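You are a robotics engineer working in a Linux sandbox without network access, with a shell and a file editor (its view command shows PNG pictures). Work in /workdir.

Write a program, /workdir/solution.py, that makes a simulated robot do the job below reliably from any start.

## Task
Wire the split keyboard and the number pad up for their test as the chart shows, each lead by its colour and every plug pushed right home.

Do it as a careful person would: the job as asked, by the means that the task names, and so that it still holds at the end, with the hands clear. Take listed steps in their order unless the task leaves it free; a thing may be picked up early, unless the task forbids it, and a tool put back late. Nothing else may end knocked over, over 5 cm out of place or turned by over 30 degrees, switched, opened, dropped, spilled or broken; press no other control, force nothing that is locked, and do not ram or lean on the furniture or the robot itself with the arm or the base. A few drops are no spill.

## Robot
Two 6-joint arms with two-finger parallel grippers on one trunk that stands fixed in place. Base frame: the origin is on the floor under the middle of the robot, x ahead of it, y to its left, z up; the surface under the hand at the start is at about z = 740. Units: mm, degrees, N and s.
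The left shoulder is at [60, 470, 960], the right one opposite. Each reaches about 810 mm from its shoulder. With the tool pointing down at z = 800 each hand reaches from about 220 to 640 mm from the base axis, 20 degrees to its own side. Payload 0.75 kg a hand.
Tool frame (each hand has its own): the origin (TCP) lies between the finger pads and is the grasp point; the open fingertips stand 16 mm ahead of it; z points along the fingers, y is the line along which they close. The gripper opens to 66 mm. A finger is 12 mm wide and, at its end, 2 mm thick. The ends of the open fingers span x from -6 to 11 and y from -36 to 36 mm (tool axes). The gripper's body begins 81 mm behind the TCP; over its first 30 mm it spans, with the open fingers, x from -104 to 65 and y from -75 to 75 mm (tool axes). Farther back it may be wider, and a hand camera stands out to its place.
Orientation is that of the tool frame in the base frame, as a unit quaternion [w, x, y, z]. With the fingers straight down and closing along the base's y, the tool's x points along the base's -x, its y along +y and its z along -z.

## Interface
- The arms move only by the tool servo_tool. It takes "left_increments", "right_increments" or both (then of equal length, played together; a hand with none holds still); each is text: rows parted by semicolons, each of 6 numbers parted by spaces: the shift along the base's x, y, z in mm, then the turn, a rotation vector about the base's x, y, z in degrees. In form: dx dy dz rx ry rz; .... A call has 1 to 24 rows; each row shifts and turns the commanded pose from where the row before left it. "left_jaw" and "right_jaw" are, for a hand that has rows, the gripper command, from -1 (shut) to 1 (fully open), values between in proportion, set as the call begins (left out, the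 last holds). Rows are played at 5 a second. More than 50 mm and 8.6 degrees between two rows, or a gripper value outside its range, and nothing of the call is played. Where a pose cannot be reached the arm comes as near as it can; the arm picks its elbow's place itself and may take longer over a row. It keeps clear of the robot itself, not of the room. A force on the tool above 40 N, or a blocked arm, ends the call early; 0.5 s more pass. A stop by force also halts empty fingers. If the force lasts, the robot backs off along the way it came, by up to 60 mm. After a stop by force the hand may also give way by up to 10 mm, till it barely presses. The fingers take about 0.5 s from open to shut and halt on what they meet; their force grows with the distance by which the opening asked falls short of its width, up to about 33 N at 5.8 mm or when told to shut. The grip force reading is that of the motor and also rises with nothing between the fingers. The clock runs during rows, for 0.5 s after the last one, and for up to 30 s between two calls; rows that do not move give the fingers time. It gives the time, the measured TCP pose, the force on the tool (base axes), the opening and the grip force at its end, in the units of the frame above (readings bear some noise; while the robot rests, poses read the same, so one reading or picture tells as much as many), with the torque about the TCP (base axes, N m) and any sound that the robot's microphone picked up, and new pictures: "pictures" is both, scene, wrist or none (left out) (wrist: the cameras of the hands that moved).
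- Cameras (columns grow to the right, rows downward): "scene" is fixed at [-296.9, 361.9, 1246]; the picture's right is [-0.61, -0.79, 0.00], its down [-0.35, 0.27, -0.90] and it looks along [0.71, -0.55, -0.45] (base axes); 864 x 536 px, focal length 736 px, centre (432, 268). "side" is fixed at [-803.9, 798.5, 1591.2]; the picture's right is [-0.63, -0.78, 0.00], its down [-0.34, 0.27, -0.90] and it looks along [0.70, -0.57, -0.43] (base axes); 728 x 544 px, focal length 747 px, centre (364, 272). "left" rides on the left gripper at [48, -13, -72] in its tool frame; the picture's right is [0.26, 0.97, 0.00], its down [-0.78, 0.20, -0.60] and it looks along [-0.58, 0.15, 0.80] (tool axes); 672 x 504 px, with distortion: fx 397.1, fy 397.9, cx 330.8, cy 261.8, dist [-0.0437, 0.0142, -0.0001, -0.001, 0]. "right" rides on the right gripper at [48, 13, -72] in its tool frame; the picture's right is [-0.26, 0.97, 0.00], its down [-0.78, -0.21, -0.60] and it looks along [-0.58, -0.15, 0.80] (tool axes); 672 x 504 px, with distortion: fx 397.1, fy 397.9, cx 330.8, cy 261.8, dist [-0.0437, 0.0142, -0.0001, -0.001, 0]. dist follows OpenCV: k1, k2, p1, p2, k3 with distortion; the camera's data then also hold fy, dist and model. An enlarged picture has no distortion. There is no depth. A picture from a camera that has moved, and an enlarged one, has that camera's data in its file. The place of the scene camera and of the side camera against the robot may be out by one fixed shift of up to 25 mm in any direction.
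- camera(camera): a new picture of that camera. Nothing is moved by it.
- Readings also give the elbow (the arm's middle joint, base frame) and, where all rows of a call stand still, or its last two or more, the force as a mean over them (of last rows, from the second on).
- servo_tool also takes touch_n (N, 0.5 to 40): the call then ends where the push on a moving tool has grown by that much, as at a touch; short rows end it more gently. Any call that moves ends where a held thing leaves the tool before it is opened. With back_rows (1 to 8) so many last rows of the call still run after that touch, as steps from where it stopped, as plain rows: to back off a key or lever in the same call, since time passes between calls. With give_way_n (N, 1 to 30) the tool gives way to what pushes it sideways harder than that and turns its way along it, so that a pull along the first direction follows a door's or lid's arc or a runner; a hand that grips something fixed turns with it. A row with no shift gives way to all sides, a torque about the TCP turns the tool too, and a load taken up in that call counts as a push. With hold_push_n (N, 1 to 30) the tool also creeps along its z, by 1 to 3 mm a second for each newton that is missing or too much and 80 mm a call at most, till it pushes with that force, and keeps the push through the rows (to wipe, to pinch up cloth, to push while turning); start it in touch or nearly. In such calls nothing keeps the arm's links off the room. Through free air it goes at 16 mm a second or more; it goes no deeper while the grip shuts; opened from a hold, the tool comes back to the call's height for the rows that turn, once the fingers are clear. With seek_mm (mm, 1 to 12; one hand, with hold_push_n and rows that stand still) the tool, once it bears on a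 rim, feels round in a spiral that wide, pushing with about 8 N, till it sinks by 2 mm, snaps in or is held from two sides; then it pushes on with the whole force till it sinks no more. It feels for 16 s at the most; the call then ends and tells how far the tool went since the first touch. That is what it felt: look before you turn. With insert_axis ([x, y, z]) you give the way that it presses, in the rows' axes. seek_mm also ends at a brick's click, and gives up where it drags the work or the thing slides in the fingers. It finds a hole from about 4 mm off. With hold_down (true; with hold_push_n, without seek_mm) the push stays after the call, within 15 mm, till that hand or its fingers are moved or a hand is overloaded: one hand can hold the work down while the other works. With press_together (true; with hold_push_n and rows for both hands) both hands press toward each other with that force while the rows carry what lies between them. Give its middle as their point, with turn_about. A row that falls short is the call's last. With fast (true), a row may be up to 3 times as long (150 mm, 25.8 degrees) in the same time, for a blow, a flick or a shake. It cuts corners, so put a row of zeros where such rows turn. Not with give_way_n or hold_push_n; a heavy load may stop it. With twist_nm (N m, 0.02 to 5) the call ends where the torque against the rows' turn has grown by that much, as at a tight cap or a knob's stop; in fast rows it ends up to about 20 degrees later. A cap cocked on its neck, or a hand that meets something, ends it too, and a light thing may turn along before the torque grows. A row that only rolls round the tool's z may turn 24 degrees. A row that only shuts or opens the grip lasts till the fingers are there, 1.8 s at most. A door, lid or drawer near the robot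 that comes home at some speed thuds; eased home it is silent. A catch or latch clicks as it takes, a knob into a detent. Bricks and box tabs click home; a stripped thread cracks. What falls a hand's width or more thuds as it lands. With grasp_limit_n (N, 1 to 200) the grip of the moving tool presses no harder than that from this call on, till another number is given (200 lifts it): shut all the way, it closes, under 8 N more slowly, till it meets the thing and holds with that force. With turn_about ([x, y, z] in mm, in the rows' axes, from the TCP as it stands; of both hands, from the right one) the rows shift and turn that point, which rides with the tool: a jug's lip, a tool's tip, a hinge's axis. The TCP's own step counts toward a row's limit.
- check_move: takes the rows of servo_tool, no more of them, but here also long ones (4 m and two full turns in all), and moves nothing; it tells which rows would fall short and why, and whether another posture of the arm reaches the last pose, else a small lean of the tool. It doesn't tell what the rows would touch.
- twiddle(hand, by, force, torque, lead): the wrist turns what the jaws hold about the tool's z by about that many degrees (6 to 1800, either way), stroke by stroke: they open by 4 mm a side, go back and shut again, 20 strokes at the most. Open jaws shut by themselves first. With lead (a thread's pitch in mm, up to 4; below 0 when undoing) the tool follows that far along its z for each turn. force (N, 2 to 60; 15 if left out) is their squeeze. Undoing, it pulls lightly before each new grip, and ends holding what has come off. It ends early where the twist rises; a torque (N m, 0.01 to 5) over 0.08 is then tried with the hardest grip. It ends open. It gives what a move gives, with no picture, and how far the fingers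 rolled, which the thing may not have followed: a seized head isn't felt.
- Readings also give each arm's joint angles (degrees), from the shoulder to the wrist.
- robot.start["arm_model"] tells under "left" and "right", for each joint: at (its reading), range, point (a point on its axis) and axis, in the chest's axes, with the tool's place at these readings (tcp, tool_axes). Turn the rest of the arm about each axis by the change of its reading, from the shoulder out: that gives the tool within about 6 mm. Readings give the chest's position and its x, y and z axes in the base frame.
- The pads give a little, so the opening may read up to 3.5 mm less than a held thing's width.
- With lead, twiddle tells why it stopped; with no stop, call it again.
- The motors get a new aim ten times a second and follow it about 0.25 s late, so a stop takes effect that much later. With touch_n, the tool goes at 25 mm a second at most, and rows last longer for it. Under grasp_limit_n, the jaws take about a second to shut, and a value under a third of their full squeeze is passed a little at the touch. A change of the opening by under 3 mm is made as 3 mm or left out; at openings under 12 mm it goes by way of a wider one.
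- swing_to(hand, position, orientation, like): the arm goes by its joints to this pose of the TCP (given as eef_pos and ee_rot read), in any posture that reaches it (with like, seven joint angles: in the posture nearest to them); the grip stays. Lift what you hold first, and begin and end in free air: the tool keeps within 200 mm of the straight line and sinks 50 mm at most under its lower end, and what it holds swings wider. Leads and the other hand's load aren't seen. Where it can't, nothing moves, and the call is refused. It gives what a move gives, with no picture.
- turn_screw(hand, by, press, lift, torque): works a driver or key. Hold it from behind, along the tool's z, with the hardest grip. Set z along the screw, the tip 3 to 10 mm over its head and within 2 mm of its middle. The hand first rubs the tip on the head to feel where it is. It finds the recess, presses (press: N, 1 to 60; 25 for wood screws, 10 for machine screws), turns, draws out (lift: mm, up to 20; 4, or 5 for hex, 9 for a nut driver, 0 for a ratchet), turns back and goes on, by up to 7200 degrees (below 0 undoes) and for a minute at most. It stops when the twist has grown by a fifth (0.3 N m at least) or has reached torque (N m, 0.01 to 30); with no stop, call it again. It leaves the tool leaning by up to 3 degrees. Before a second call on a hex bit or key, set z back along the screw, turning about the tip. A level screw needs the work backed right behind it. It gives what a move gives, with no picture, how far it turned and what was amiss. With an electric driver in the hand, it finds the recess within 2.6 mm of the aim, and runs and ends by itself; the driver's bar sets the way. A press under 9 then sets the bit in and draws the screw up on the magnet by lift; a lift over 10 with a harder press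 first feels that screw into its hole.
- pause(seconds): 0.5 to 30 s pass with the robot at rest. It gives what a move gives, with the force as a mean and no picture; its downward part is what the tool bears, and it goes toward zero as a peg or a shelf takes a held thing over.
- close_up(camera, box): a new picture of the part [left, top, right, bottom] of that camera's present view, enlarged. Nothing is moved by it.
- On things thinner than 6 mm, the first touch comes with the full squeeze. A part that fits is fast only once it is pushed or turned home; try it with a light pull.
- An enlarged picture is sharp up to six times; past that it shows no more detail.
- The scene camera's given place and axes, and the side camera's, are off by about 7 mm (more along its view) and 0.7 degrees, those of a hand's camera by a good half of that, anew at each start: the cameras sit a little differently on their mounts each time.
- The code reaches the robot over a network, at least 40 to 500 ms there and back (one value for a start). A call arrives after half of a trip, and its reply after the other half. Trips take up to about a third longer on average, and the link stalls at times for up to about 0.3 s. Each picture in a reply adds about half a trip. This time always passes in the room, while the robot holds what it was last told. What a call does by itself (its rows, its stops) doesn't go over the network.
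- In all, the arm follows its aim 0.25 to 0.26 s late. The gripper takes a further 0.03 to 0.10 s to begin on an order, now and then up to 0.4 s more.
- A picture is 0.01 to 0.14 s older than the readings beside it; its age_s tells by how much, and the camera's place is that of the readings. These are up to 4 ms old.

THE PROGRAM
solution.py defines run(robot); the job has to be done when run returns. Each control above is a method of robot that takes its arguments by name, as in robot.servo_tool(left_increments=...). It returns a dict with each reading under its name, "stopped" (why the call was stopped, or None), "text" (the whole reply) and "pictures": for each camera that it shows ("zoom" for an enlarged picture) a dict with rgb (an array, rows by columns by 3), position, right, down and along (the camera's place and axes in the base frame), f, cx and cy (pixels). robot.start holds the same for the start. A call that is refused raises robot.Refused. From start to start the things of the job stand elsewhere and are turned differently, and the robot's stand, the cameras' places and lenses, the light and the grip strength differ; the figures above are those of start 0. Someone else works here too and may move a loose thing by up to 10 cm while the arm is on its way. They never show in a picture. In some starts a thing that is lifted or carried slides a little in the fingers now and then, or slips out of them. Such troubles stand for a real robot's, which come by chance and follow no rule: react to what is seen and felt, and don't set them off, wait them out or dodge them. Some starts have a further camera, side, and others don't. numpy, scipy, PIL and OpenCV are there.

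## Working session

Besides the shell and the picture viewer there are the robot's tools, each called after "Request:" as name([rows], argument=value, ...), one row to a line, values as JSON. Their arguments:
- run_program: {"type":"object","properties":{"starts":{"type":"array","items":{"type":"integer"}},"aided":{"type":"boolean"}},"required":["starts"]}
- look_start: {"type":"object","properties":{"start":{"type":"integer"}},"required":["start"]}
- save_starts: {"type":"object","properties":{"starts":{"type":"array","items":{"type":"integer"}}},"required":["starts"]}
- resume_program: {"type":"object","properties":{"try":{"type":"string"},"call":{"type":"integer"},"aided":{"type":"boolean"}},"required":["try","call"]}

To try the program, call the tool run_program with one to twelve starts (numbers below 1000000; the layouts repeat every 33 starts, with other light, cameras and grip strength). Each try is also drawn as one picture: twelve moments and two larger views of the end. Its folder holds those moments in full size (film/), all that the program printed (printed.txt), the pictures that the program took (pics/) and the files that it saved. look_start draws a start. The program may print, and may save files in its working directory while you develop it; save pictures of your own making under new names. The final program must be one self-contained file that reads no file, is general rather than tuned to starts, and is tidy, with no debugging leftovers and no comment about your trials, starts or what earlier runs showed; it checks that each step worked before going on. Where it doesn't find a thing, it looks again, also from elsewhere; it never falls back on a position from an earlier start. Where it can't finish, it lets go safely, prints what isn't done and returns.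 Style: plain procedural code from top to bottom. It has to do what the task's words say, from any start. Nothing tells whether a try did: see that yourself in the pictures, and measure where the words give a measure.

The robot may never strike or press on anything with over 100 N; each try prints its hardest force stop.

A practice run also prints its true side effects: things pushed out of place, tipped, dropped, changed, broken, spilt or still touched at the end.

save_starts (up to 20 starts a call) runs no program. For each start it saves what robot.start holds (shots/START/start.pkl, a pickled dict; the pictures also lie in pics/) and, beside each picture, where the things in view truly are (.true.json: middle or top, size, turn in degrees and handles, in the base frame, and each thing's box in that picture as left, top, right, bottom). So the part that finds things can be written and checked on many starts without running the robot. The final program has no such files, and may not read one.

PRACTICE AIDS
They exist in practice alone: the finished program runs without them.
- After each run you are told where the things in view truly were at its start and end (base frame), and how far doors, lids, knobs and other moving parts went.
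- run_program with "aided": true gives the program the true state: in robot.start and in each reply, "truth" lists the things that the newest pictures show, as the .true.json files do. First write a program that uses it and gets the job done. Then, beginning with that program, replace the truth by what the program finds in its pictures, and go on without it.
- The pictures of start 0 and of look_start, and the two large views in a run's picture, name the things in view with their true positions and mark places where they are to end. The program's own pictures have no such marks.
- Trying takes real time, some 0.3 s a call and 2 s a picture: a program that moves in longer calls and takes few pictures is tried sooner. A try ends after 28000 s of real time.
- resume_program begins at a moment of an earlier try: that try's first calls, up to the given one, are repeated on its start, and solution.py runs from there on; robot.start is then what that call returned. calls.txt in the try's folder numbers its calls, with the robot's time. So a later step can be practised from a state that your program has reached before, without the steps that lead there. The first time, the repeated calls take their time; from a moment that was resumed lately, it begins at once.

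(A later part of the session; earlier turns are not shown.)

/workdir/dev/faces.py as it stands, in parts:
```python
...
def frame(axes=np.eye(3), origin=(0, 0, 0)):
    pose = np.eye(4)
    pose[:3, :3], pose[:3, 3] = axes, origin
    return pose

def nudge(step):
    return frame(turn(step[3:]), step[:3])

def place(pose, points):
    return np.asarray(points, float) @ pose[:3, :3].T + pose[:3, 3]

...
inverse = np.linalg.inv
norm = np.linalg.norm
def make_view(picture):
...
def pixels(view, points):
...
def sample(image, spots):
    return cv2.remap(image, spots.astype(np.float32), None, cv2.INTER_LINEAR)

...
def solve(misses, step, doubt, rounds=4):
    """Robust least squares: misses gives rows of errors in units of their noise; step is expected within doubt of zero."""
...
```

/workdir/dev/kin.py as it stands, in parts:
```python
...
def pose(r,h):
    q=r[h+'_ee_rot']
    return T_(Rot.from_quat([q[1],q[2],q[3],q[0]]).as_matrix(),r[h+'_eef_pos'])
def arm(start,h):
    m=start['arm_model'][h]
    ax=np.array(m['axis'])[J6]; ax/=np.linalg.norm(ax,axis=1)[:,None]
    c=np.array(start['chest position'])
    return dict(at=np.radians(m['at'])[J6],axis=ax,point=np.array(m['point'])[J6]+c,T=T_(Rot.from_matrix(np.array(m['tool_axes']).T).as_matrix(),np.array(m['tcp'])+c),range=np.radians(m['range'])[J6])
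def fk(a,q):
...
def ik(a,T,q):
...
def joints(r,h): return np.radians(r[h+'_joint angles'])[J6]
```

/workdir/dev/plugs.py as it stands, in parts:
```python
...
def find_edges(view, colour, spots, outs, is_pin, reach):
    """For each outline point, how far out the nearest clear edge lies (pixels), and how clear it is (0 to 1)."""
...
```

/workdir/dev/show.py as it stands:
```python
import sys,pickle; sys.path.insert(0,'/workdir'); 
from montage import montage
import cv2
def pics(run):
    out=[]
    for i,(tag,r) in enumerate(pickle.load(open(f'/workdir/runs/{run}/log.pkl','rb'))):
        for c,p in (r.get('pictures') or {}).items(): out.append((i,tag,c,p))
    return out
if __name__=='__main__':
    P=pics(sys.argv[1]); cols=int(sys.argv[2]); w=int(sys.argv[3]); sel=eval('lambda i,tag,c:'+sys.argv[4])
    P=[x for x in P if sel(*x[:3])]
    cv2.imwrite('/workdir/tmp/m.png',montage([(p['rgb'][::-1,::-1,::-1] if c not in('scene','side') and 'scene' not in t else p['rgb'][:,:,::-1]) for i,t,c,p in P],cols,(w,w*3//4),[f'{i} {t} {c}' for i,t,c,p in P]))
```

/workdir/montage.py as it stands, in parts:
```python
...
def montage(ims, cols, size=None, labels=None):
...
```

```bash
cd /workdir; grep "^    " runs/008_start0/out.txt | cut -c1-150
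```

```text
    lead [ 419.6 -292.6  787.9] [31.4, 21.3, 0.0, 122.5, -29.2, 21.5, 56.8] [-3.97, -1.96, 3.44] [-0.09, 0.09, -0.02]
    step[0, 0, -1] [ 419.8 -292.5  788. ] [31.4, 21.3, 0.0, 122.5, -29.2, 21.5, 56.8] [-3.65, -2.19, 3.5] [-0.06, 0.1, 0.01]
    step[0, 0, -1] [ 420.  -292.5  788. ] [31.4, 21.3, 0.0, 122.5, -29.2, 21.5, 56.8] [-3.68, -2.48, 3.24] [-0.07, 0.06, -0.01]
    step[0, 0, -1] [ 420.3 -292.6  786.6] [31.4, 21.6, 0.0, 122.4, -29.6, 21.3, 57.2] [-4.1, -2.31, 3.45] [-0.07, 0.06, -0.01]
    step[0, 0, -1] [ 420.4 -292.5  786.6] [31.4, 21.6, 0.0, 122.4, -29.6, 21.3, 57.2] [-3.57, -2.39, 3.6] [-0.09, 0.05, -0.03]
    step[0, 0, -1] [ 421.  -291.8  786.9] [31.4, 21.6, 0.0, 122.4, -29.7, 21.2, 57.2] [-2.04, -0.92, 3.15] [-0.1, 0.09, -0.03]
    step[0, 0, -1] [ 421.  -291.8  786.9] [31.4, 21.6, 0.0, 122.4, -29.7, 21.2, 57.2] [-2.04, -1.22, 2.93] [-0.06, 0.09, -0.06]
    step[0, 0, -1] [ 421.1 -291.8  786.9] [31.3, 21.6, 0.0, 122.4, -29.7, 21.2, 57.2] [-1.82, -0.89, 2.98] [-0.04, 0.06, -0.06]
    step[0, 0, -1] [ 421.1 -291.8  785.8] [31.3, 21.8, 0.0, 122.4, -29.8, 21.1, 57.4] [-2.86, -1.51, 3.72] [-0.11, 0.07, -0.03]
    step[0, 0, -1] [ 421.2 -291.8  785.8] [31.3, 21.8, 0.0, 122.3, -29.8, 21.1, 57.4] [-2.95, -1.93, 3.52] [-0.03, 0.04, 0.0]
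    step[0, 0, -1] [ 421.3 -291.7  785.8] [31.3, 21.8, 0.0, 122.3, -29.8, 21.1, 57.4] [-2.75, -1.68, 3.29] [-0.1, 0.04, 0.02]
    step[0, 0, -1] [ 421.4 -292.1  785.1] [31.3, 21.9, 0.0, 122.3, -30.0, 21.0, 57.5] [-2.95, -1.74, 3.31] [-0.09, 0.07, -0.02]
    step[0, 0, -1] [ 421.5 -292.   785.1] [31.3, 21.9, 0.0, 122.3, -30.0, 21.0, 57.5] [-2.89, -2.09, 3.59] [-0.05, 0.09, -0.02]
    lead [ 421.6 -287.1  784.2] [32.1, 22.4, 0.0, 121.6, -30.2, 21.5, 58.6] [-4.55, -3.81, 3.26] [0.03, -0.04, 0.09]
    step[0, 1, 0] [ 421.4 -286.4  784.3] [32.2, 22.5, 0.0, 121.6, -30.3, 21.5, 58.9] [-3.14, -3.49, 3.09] [0.02, 0.02, 0.01]
    step[0, 1, 0] [ 421.5 -286.3  784.3] [32.2, 22.5, 0.0, 121.6, -30.3, 21.5, 58.9] [-3.16, -3.44, 3.29] [0.03, 0.03, 0.01]
    step[0, 1, 0] [ 421.1 -285.8  784.4] [32.3, 22.5, 0.0, 121.5, -30.2, 21.7, 58.9] [-4.78, -3.83, 1.96] [0.04, -0.02, 0.04]
    step[0, 1, 0] [ 421.1 -285.7  784.2] [32.3, 22.5, 0.0, 121.4, -30.2, 21.7, 58.9] [-3.6, -2.9, 3.43] [-0.06, 0.05, -0.08]
    step[0, 1, 0] [ 421.5 -285.3  784.1] [32.4, 22.5, 0.0, 121.4, -30.3, 21.7, 59.1] [-3.42, -3.05, 3.14] [-0.03, 0.01, 0.0]
    step[0, 1, 0] [ 421.5 -285.2  784.1] [32.4, 22.5, 0.0, 121.4, -30.3, 21.7, 59.1] [-2.61, -3.0, 3.28] [-0.05, 0.07, 0.02]
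    step[0, 1, 0] [ 421.4 -284.6  784. ] [32.4, 22.6, 0.0, 121.4, -30.3, 21.7, 59.2] [-3.35, -3.14, 3.3] [0.01, 0.03, 0.04]
    step[0, 1, 0] [ 421.5 -284.5  784.1] [32.5, 22.6, 0.0, 121.3, -30.3, 21.7, 59.2] [-2.91, -3.05, 3.23] [0.0, -0.01, 0.07]
    step[0, 1, 0] [ 421.4 -283.7  784.1] [32.5, 22.6, 0.0, 121.3, -30.3, 21.7, 59.2] [-3.65, -3.53, 3.29] [0.05, -0.01, 0.06]
    step[0, 1, 0] [ 421.5 -283.6  784.2] [32.5, 22.6, 0.0, 121.3, -30.3, 21.7, 59.2] [-3.87, -3.41, 2.99] [0.04, -0.04, 0.05]
    step[0, 1, 0] [ 421.6 -283.5  784.2] [32.6, 22.6, 0.0, 121.2, -30.3, 21.7, 59.2] [-3.37, -3.24, 2.9] [0.04, -0.03, 0.08]
    step[0, 1, 0] [ 421.3 -283.1  783.8] [32.6, 22.7, 0.0, 121.2, -30.3, 21.8, 59.3] [-3.61, -3.6, 3.02] [0.01, -0.06, 0.09]
    lead [ 428.1 -280.7  783.4] [32.3, 23.6, 0.0, 119.6, -29.1, 22.3, 57.8] [-6.01, -2.93, 2.29] [0.07, -0.08, 0.0]
    step[1, 0, 0] [ 428.3 -280.6  783.4] [32.3, 23.6, 0.0, 119.6, -29.1, 22.3, 57.8] [-5.77, -2.99, 2.25] [0.05, -0.07, -0.01]
    step[1, 0, 0] [ 428.6 -280.3  783.6] [32.3, 23.6, 0.0, 119.5, -28.9, 22.3, 57.5] [-5.96, -2.77, 1.86] [0.09, -0.08, 0.02]
    step[1, 0, 0] [ 428.6 -280.2  783.8] [32.3, 23.6, 0.0, 119.5, -28.9, 22.3, 57.5] [-5.85, -2.98, 2.0] [0.04, -0.03, -0.05]
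    step[1, 0, 0] [ 429.1 -280.   784.1] [32.3, 23.6, 0.0, 119.4, -28.8, 22.4, 57.3] [-5.73, -2.84, 2.49] [0.08, -0.06, -0.01]
    step[1, 0, 0] [ 429.2 -280.   784. ] [32.3, 23.6, 0.0, 119.3, -28.8, 22.4, 57.3] [-5.65, -2.27, 1.9] [0.04, -0.03, 0.0]
    step[1, 0, 0] [ 429.4 -280.   784.1] [32.3, 23.6, 0.0, 119.3, -28.8, 22.4, 57.3] [-5.3, -2.74, 1.94] [0.05, -0.06, -0.03]
    step[1, 0, 0] [ 429.9 -279.6  784.4] [32.3, 23.7, 0.0, 119.1, -28.6, 22.5, 57.1] [-5.97, -3.03, 1.84] [0.07, -0.09, -0.01]
    step[1, 0, 0] [ 430.1 -279.6  784.4] [32.3, 23.7, 0.0, 119.1, -28.6, 22.5, 57.1] [-5.56, -2.82, 2.23] [0.06, -0.05, -0.01]
    step[1, 0, 0] [ 430.3 -279.9  784.1] [32.2, 23.7, 0.0, 119.1, -28.6, 22.5, 57.0] [-4.66, -2.09, 2.9] [-0.02, -0.02, -0.02]
    step[1, 0, 0] [ 430.9 -279.9  784.4] [32.2, 23.7, 0.0, 119.0, -28.4, 22.6, 56.8] [-5.94, -2.67, 2.22] [0.04, -0.05, 0.02]
    step[1, 0, 0] [ 431.1 -279.9  784.4] [32.2, 23.8, 0.0, 118.9, -28.4, 22.6, 56.8] [-5.7, -2.97, 2.05] [0.04, -0.1, -0.02]
    step[1, 0, 0] [ 431.3 -279.8  784.5] [32.1, 23.8, 0.0, 118.9, -28.4, 22.6, 56.8] [-5.15, -2.32, 2.33] [0.08, -0.09, 0.0]
    push [ 435.4 -279.9  783.7] [31.8, 24.3, 0.0, 118.1, -27.9, 22.7, 56.0] [-6.14, -3.1, 2.22] [0.04, -0.09, 0.02]
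    push [ 439.1 -279.5  783.7] [31.5, 24.7, 0.0, 117.3, -27.2, 23.0, 55.0] [-6.11, -2.77, 2.05] [0.06, -0.08, -0.03]
    push [ 442.9 -279.6  783.5] [31.2, 25.2, 0.0, 116.4, -26.6, 23.4, 54.1] [-5.9, -2.94, 2.06] [0.1, -0.09, 0.0]
    push [ 447.  -279.7  783.1] [30.9, 25.6, 0.0, 115.7, -26.2, 23.6, 53.2] [-6.48, -2.72, 2.02] [0.01, -0.08, -0.03]
    push [ 450.8 -279.8  783.1] [30.6, 26.0, 0.0, 114.9, -25.6, 23.8, 52.4] [-6.1, -2.9, 2.3] [0.08, -0.07, -0.01]
    push [ 455.5 -280.3  783.9] [30.1, 26.4, 0.0, 114.0, -24.9, 24.2, 51.2] [-6.27, -2.6, 2.02] [0.04, -0.06, 0.02]
    push [ 459.  -279.9  783.2] [29.9, 26.9, 0.0, 113.2, -24.4, 24.4, 50.5] [-6.43, -2.77, 2.71] [0.03, -0.09, 0.0]
    push [ 460.5 -279.2  783.3] [29.9, 27.1, 0.0, 112.5, -23.7, 25.0, 49.7] [-9.17, -3.47, 3.88] [0.04, -0.21, -0.08]
    push [ 460.7 -279.   782.6] [29.9, 27.4, 0.0, 112.0, -22.9, 25.7, 49.1] [-16.74, -5.42, 8.26] [0.02, -0.5, -0.21]
    push [ 460.4 -278.8  781.6] [29.9, 27.7, 0.0, 111.5, -22.2, 26.5, 48.6] [-23.56, -7.31, 11.97] [0.06, -0.72, -0.29]
    push [ 460.3 -278.6  781.1] [29.9, 27.9, 0.0, 111.1, -21.5, 27.1, 48.0] [-28.8, -8.83, 14.83] [0.08, -1.02, -0.37]
```

```bash
cd /workdir; cat > dev/t13.py <<'E'
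import sys; sys.path.insert(0,'/workdir/dev')
from lib import *
L=pickle.load(open('/workdir/runs/008_start0/log.pkl','rb')); S=L[0][1]; h='right'; a=arm(S,h)
for tag,r in L[-9:-2]:
    qm,_=ik(a,pose(r,h),joints(r,h)); qc,e=ik(a,r['cmd'],qm); _,J=fk(a,qm)
    F=np.r_[np.array(r[h+'_mean force'])/1000,r[h+'_ft_torque']]
    print(np.degrees(qc-qm),-J.T@F)
L=pickle.load(open('/workdir/runs/005_start0/log.pkl','rb')); S=L[0][1]
for tag,r in L:
  if tag in('pre','down') and 'cmd' in r:
    h=r['hand']; a=arm(S,h)
    qm,_=ik(a,pose(r,h),joints(r,h)); qc,e=ik(a,r['cmd'],qm); _,J=fk(a,qm)
    F=np.r_[np.array(r[h+'_mean force'])/1000,r[h+'_ft_torque']]
    print(tag,h,np.degrees(qc-qm),-J.T@F)
E
python3 dev/t13.py
```

```text
[-0.3   0.64 -1.38  1.02  0.55 -1.1 ] [-0.02 -0.09 -2.15 -0.2  -0.96 -0.04]
[-0.13  0.75 -1.34  0.61  0.56 -0.55] [-0.18 -0.23 -2.24 -0.19 -0.98  0.01]
[-0.21  0.68 -1.42  0.76  0.67 -0.79] [-0.12  0.06 -2.13 -0.17 -1.   -0.01]
[-0.48  0.86 -1.66  0.7   0.44 -0.97] [-0.28  0.21 -2.85 -0.3  -1.33 -0.09]
[-0.77  1.02 -2.03  0.54  0.06 -1.21] [-0.82  1.05 -4.64 -0.56 -2.24 -0.21]
[-1.05  1.15 -2.34  0.03 -0.49 -1.23] [-1.29  1.66 -6.37 -0.81 -3.12 -0.3 ]
[-1.34  1.38 -2.81 -0.05 -0.83 -1.44] [-1.61  2.24 -7.59 -0.98 -3.75 -0.39]
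pre left [-0.71  0.77  0.29  1.22 -1.68 -0.24] [-0.27  1.17  1.02  0.03  0.19  0.08]
down left [-0.8   2.05  0.15  1.49 -2.74 -0.95] [-0.19  7.1   1.31  0.4  -1.75 -0.32]
pre left [-0.45  0.66  1.05  1.   -2.55 -0.27] [ 0.18  0.86  0.72  0.2  -0.03  0.12]
down left [-0.53  1.14  0.49  1.22 -2.59 -0.58] [ 0.07  1.48  0.44  0.2  -0.41  0.04]
pre right [-0.24 -0.36  0.93  0.55 -1.75  0.11] [-0.04  1.17  0.7   0.06 -0.07  0.04]
down right [-0.4   0.77  0.84  0.85 -2.83 -0.2 ] [-0.09  6.57  0.75  0.45 -2.46  0.01]
pre right [ 0.3   0.38 -0.36 -1.35 -0.92  1.34] [-0.15  1.33  0.85 -0.15  0.03 -0.01]
down right [ 0.6   1.48 -0.57 -1.72 -1.9   1.87] [-0.02  6.65  0.63 -0.22 -1.68 -0.06]
pre right [ 0.92  3.14  0.26  1.05 -3.65 -0.63] [-0.14  1.08  0.99 -0.16 -0.02  0.01]
down right [ 0.97  3.19 -0.22  2.4  -3.23 -1.91] [-0.03  1.3   0.93 -0.15 -0.1   0.  ]
```

```bash
cd /workdir; cat > dev/fingers.py <<'E'
from plugs import *
def tip_edges(width):
    """The three outline edges near each fingertip, in the tool frame."""
    corners = np.array([[(-9, 1.9, -4), (-2.1, 0, 15.7)], [(-2.1, 0, 15.7), (7.6, 0.15, 16)], [(7.6, 2.1, 16), (11.9, 10.2, -4)]])
    corners[..., 1] += width / 2
    return np.vstack([corners, corners[:, ::-1] * [1, -1, 1]])

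def fit_mount(view, tool, width):
    edges = tip_edges(width)
    points = (edges[:, :1] + np.diff(edges, axis=1) * np.linspace(0.1, 0.9, 12)[:, None]).reshape(-1, 3)
    along = np.diff(pixels(view, place(tool, edges)), axis=1)[:, 0]
    outs = np.repeat(along[:, ::-1] * [1, -1] / norm(along, axis=1)[:, None], 12, 0)
    local = place(inverse(view['pose']) @ tool, points)
    shifts = np.mgrid[-11:11.1:0.8, -11:11.1:0.8, -18:18.1:2].reshape(3, -1).T
    spots = pixels(view, place(view['pose'], local + shifts[:, None]))
    light = np.log(view['soft'].mean(2) + 8)
    contrast = np.clip(sample(light, spots + 3 * outs) - sample(light, spots - 3 * outs), -0.2, 0.2).mean(1)
    step = np.r_[shifts[contrast.argmax()], 0, 0, 0]
    seen = lambda step: pixels(view, place(view['pose'] @ nudge(step), local))
    for reach in (6, 4, 3):
        offset, clear = find_edges(view, 'black', seen(step), outs, np.zeros(len(outs), bool), reach)
        target = seen(step) + outs * offset[:, None]
        misses = lambda step: ((seen(step) - target) * outs).sum(1, keepdims=True) * clear[:, None] * 4 / reach
        step = solve(misses, step, np.r_[4, 4, 6, np.radians([0.3] * 3)], 2)
    return inverse(tool) @ view['pose'] @ inverse(nudge(step)), np.mean(clear * (abs(misses(step)[:, 0]) < 1))
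E
cat > dev/t14.py <<'E'
import sys; sys.path.insert(0,'/workdir/dev')
from t7 import *
from fingers import *
from kin import pose as rpose
ims=[];lab=[]
def lines(w):
    out=[]
    for s in (1,-1):
        f=lambda x,y,z:(x,s*(w+y),z)
        out+=[[f(-2.1,0,15.7),f(-9,1.9,-4),f(-19.5,4.8,-34)],[f(7.6,.15,16),f(RX,RY,-24)],[f(7.6,2.1,16),f(11.9,10.2,-4),f(16.2,18.3,-24)]]
    return out
RX,RY=float(sys.argv[1]),float(sys.argv[2])
for run,ii in (('005_start0',(11,46,80,63)),('005_start19',(46,)),('005_start26',(11,46,63))):
  L=pickle.load(open(f'/workdir/runs/{run}/log.pkl','rb')); S=L[0][1]
  for i in ii:
    tag,r=L[i]; h=r['hand']
    M,q=fit_mount(make_view(S['pictures'][h]),rpose(S,h),S[h+'_width'])
    v=make_view(r['pictures'][h]); v['pose']=M
    im=np.clip((v['rgb'][:,:,::-1]/255.)**0.55*330,0,255).astype(np.uint8); im=cv2.resize(im,None,fx=2,fy=2)
    for l in lines(r[h+'_width']/2): cv2.polylines(im,[np.int32(pixels(v,l)*2+.5)],False,(0,255,0),1)
    ims.append(im[::-1,::-1][100:800,400:1000]); lab.append(f'{run} {h} w{r[h+"_width"]} q{q:.2f} {M[:3,3]}')
cv2.imwrite('/workdir/tmp/m.png',montage(ims,4,(480,560),lab))
E
python3 dev/t14.py 16 3.8
```

```text
(no output)
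```

View /workdir/tmp/m.png

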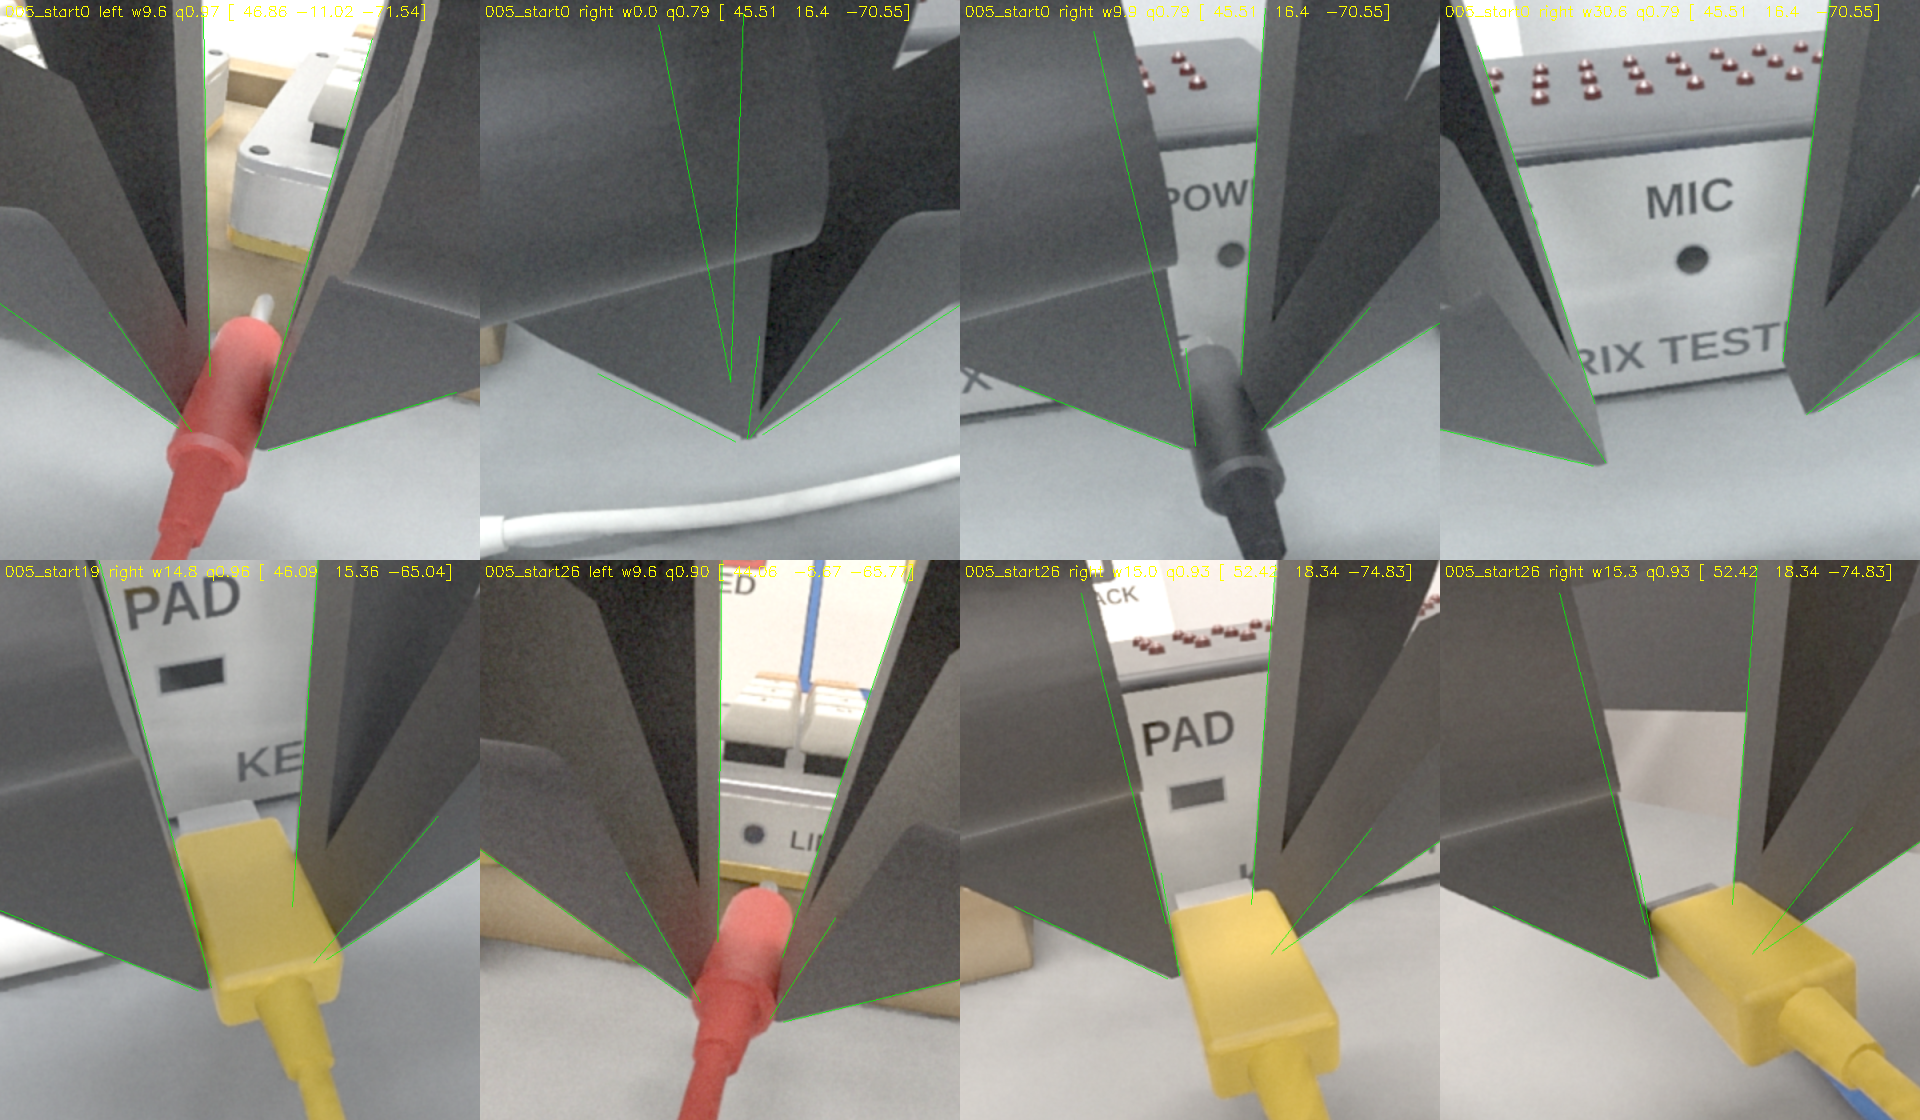

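```bash
cd /workdir; ls; ls dev runs; wc -l dev/*.py; cat dev/faces.py
```

```text
dev
montage.py
pics
runs
shots
solution.py
start0
tmp
dev:
__pycache__
faces.py
fingers.py
kin.py
lib.py
m0.py
m1.py
plugs.py
show.py
t1.py
t10.py
t11.py
t12.py
t13.py
t14.py
t2.py
t3.py
t4.py
t5.py
t6.py
t7.py
t8.py
t9.py

runs:
003_start0
004_start0
004_start19
004_start26
005_start0
005_start19
005_start26
006_start1
006_start19
006_start26
007_start0
007_start19
008_start0
  211 dev/faces.py
   25 dev/fingers.py
   35 dev/kin.py
   57 dev/lib.py
   38 dev/m0.py
   23 dev/m1.py
  159 dev/plugs.py
   12 dev/show.py
   23 dev/t1.py
   15 dev/t10.py
   51 dev/t11.py
   11 dev/t12.py
   14 dev/t13.py
   22 dev/t14.py
   23 dev/t2.py
   20 dev/t3.py
   22 dev/t4.py
   23 dev/t5.py
   20 dev/t6.py
   29 dev/t7.py
   34 dev/t8.py
   23 dev/t9.py
  890 total
import functools, itertools
import cv2
import numpy as np
from PIL import Image, ImageDraw, ImageFont
from scipy.spatial.transform import Rotation

# ---------------------------------------------------------------- geometry

def turn(vector):
    return Rotation.from_rotvec(vector).as_matrix()

def turn_vector(matrix):
    return Rotation.from_matrix(matrix).as_rotvec()

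def frame(axes=np.eye(3), origin=(0, 0, 0)):
    pose = np.eye(4)
    pose[:3, :3], pose[:3, 3] = axes, origin
    return pose

def nudge(step):
    return frame(turn(step[3:]), step[:3])

def place(pose, points):
    return np.asarray(points, float) @ pose[:3, :3].T + pose[:3, 3]

def moved(pose, shift):
    return frame(pose[:3, :3], pose[:3, 3] + shift)

inverse = np.linalg.inv
norm = np.linalg.norm

def make_view(picture):
    axes = np.array([picture['right'], picture['down'], picture['along']]).T
    return {'rgb': picture['rgb'],
            'soft': cv2.GaussianBlur(picture['rgb'].astype(np.float32), (0, 0), 1.0),
            'grey': picture['rgb'].astype(np.float32).mean(axis=2),
            'pose': frame(Rotation.from_matrix(axes).as_matrix(), picture['position']),
            'focal': np.array([picture['f'], picture.get('fy', picture['f'])]),
            'centre': np.array([picture['cx'], picture['cy']]),
            'dist': np.array(picture.get('dist', np.zeros(5)), float)}

def pixels(view, points):
    local = place(inverse(view['pose']), points)
    flat = np.clip(local[..., :2] / np.maximum(local[..., 2:], 1.0), -2, 2)
    x, y = flat[..., 0], flat[..., 1]
    k1, k2, p1, p2, k3 = view['dist']
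    r2 = x * x + y * y
    radial = 1 + r2 * (k1 + r2 * (k2 + r2 * k3))
    bent = np.stack([x * radial + 2 * p1 * x * y + p2 * (r2 + 2 * x * x),
                     y * radial + p1 * (r2 + 2 * y * y) + 2 * p2 * x * y], -1)
    return bent * view['focal'] + view['centre']

def sample(image, spots):
    return cv2.remap(image, spots.astype(np.float32), None, cv2.INTER_LINEAR)

def gap(start, end):
    """The nudge that takes one frame to the other."""
    change = inverse(start) @ end
    return np.r_[change[:3, 3], turn_vector(change[:3, :3])]

def solve(misses, step, doubt, rounds=4):
    """Robust least squares: misses gives rows of errors in units of their noise; step is expected within doubt of zero."""
    for _ in range(rounds):
        now = misses(step)
        slope = np.stack([(misses(step + 1e-3 * unit) - now).ravel() * 1e3 for unit in np.diag(doubt)], 1)
        change = np.zeros(len(step))
        for width in (8, 4, 2):
            left = now + (slope @ change).reshape(now.shape)
            weight = np.repeat(1 / (1 + (left ** 2).sum(1) / width ** 2), now.shape[1])
            change = -np.linalg.solve(slope.T * weight @ slope + np.eye(len(step)), slope.T * weight @ now.ravel() + step / doubt)
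        step = step + change * doubt
    return step

# ---------------------------------------------------------------- faces
MOUTHS = {'small jack': (5.0, 5.0), 'large jack': (7.85, 7.85), 'power': (7.0, 7.0),
          'narrow usb': (9.9, 4.1), 'wide usb': (13.6, 6.0)}
FACES = {
    'right half': {'sockets': {'LINK': ('small jack', 35)}, 'screws': 55,
                   'words': [('LINK', 20, 0, 13.8, 4.5)]},
    'left half': {'sockets': {'LINK': ('small jack', -35), 'USB': ('narrow usb', 35)}, 'screws': 55,
                  'words': [('LINK', -20, 0, 13.8, 4.5), ('USB', 20, 0, 13.6, 4.6)]},
    'number pad': {'sockets': {'USB': ('narrow usb', 10)}, 'screws': 41,
                   'words': [('USB', -5, 0, 13.6, 4.6)]},
    'tester': {'sockets': {'PAD': ('wide usb', -75), 'KEYS': ('wide usb', -25),
                           'MIC': ('large jack', 25), 'POWER': ('power', 75)}, 'plate': (100, -26.4, 37.4),
               'words': [('PAD', -74.8, -15.6, 22.25, 7.9), ('KEYS', -24.9, -15.6, 29.9, 8.1),
                         ('MIC', 25, -15.6, 19.9, 8.1), ('POWER', 75, -15.6, 33.5, 6.5),
                         ('KEY', -52.7, 25.8, 24.9, 8.6), ('MATRIX', -12.1, 25.8, 46.75, 8.6),
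                         ('TESTER', 40.5, 25.8, 50, 8.7)]},
    'microphone': {'sockets': {'OUT': ('large jack', 0)}, 'plate': (30, -26.4, 37.4),
                   'words': [('OUT', 0, -15.6, 24, 8.1), ('MICROPHONE', 0, 25.8, 52, 5.6)]},
    'supply': {'sockets': {'OUT': ('power', 0)}, 'plate': (35, -26.4, 37.4),
               'words': [('OUT', 0, -15.6, 24, 8.1), ('SUPPLY', -8, 25.8, 42, 7.5)]},
}
FINE = 6.0

def spot(across, down, depth=0.0):
    return np.array([depth, -across, -down], float)

def face_marks(name):
    face, marks = FACES[name], []

    def add(centre, ink, error, kind):
        ink = cv2.GaussianBlur(ink.astype(np.float32), (0, 0), 0.25 * FINE)
        marks.append({'centre': centre, 'look': -ink, 'weight': np.eye(2) / error, 'kind': kind})

    def canvas(width, height):
        return np.meshgrid(*[np.arange(-int(s * FINE / 2), int(s * FINE / 2) + 1) / FINE for s in (width, height)])

    def soft(inside):
        return np.clip(inside * FINE + 0.5, 0, 1)

    def oval(width, height, margin):
        u, v = canvas(width + 2 * margin, height + 2 * margin)
        return soft((1 - np.hypot(2 * u / width, 2 * v / height)) * height / 2)

    for text, across, down, width, height in face['words']:
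        sheet = Image.new('L', (90 * len(text), 130))
        ImageDraw.Draw(sheet).text((10, 10), text, 255, ImageFont.load_default(80), stroke_width=2)
        size = (int(width * FINE / 2) * 2 + 1, int(height * FINE / 2) * 2 + 1)
        ink = np.array(sheet.crop(sheet.getbbox()).resize(size, Image.BOX)) / 255
        add(spot(across, down), np.pad(ink, int(1.5 * FINE)), 0.25, text)
    for label, (kind, across) in face['sockets'].items():
        width, height = MOUTHS[kind]
        u, v = canvas(width + 5, height + 5)
        slot = soft(width / 2 - abs(u)) * soft(height / 2 - abs(v))
        add(spot(across, 0), slot if 'usb' in kind else oval(width, height, 2.5), 0.08, 'hole ' + label)
    if 'screws' in face:
        for side, depth in itertools.product((-1, 1), (5, 99)):
            add(spot(side * face['screws'], -11.5, depth), oval(4.5, 3.0 if depth < 50 else 2.0, 1.3), 0.1, 'screw%d%d' % (side, depth))
    else:
        half, top, bottom = face['plate']
        u, v = canvas(8, 8)
        for side, (level, end) in itertools.product((-1, 1), ((top, -1), (bottom, 1))):
            add(spot(side * (half - 2), level - 2 * end), 1 - soft(2 - side * u) * soft(2 - end * v), 0.1, 'corner%d%d' % (side, end))
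    return marks

def flatten(view, pose, centre, half_size, density):
    """The picture as it falls on a plane parallel to the face, around centre."""
    u, v = np.meshgrid(*[np.arange(-n, n + 1) / density for n in half_size])
    points = centre + np.stack([0 * u, -u, -v], -1)
    return sample(view['grey'], pixels(view, place(pose, points)))

def likeness(view, pose, mark, reach, density=FINE):
    look = mark['look']
    half = np.array(look.shape[::-1]) // 2
    if density != FINE:
        half = np.ceil(half * density / FINE).astype(int)
        look = cv2.resize(look, tuple(2 * half + 1), interpolation=cv2.INTER_AREA)
    seen = flatten(view, pose, mark['centre'], half + np.round(np.array(reach) * density).astype(int), density)
    score = cv2.matchTemplate(seen, look, cv2.TM_CCOEFF_NORMED)
    dot = cv2.matchTemplate(seen, look - look.mean(), cv2.TM_CCORR) / (look.std() * look.size)
    return score * np.clip(dot / 3, 0, 1)

def peak(score):
    row, col = np.unravel_index(np.argmax(score), score.shape)
    at = np.array([col, row], float)
    for axis, line in enumerate((score[row], score[:, col])):
        i = int(at[axis])
        if 0 < i < len(line) - 1:
            at[axis] += 0.5 * (line[i - 1] - line[i + 1]) / (line[i - 1] - 2 * line[i] + line[i + 1] - 1e-9)
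    return at - np.array(score.shape[::-1]) // 2, score[row, col]

def vote(view, pose, marks, reach, density, slack):
    size = 2 * int(slack * density) + 1
    total = sum(cv2.dilate(np.clip(likeness(view, pose, m, reach, density) - 0.3, 0, 1) ** 2, np.ones((size, size)))
                * m['look'].size ** 0.25 for m in marks)
    shift, score = peak(cv2.blur(total, (size, size)))
    return pose @ frame(origin=spot(*shift / density)), score / sum(0.49 * m['look'].size ** 0.25 for m in marks)

def fit_face(view, pose, marks, reaches, least, doubt, prior=None):
    prior = pose if prior is None else prior
    eye = view['pose'][:3, 3]
    for reach in reaches:
        found = [(m, *peak(likeness(view, pose, m, (reach, reach)))) for m in marks]
        found = [(m, shift / FINE, score) for m, shift, score in found if score > least]
        if not found:
            return pose, []
        centres = np.array([m['centre'] for m, _, _ in found])
        weights = np.array([m['weight'] for m, _, _ in found]) * min(1, 1.0 / reach)
        seen = place(pose, [m['centre'] + spot(*shift) for m, shift, _ in found])

        def misses(step):
            back = inverse(prior @ nudge(step))
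            start, rays = place(back, eye), (seen - eye) @ back[:3, :3].T
            hits = start + rays * (centres[:, :1] - start[0]) / rays[:, :1]
            return (centres - hits)[:, 1:]

        step = solve(lambda step: np.einsum('nij,nj->ni', weights, misses(step)), gap(prior, pose), doubt)
        pose = prior @ nudge(step)
    return pose, [(m, miss, score) for (m, _, score), miss in zip(found, misses(step))]

def seek_face(view, name, guess, spread):
    marks = face_marks(name)
    near = [m for m in marks if m['centre'][0] < 50]
    eye = view['pose'][:3, 3]
    ray = guess[:3, 3] - eye
    steps = int(np.ceil(spread[0] / ray[0] / 0.07))
    tried = [vote(view, moved(guess, ray * (np.exp(0.07 * k) - 1)) @ frame(turn([roll, 0, 0])), near, spread[1:], 1.5, 1.0)
             for k in range(-steps, steps + 1) for roll in np.radians([-6, -3, 0, 3, 6])]
    tried.sort(key=lambda t: -t[1])
    doubt = np.r_[20, 20, 20, np.radians([4, 4, 7])]
    best = None
    for pose, score in tried[:3]:
        prior = frame(guess[:3, :3], pose[:3, 3])
        pose, _ = fit_face(view, pose, near, (3, 2), 0.55, doubt, prior)
        pose, found = fit_face(view, pose, marks, (8, 2, 1), 0.55, doubt, prior) if len(near) < len(marks) else fit_face(view, pose, marks, (1.5, 1), 0.55, doubt, prior)
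        quality = sum(s for m, miss, s in found if norm(miss) < 0.7) / len(marks)
        if best is None or quality > best[1]:
            best = pose, quality, found
    return best
```

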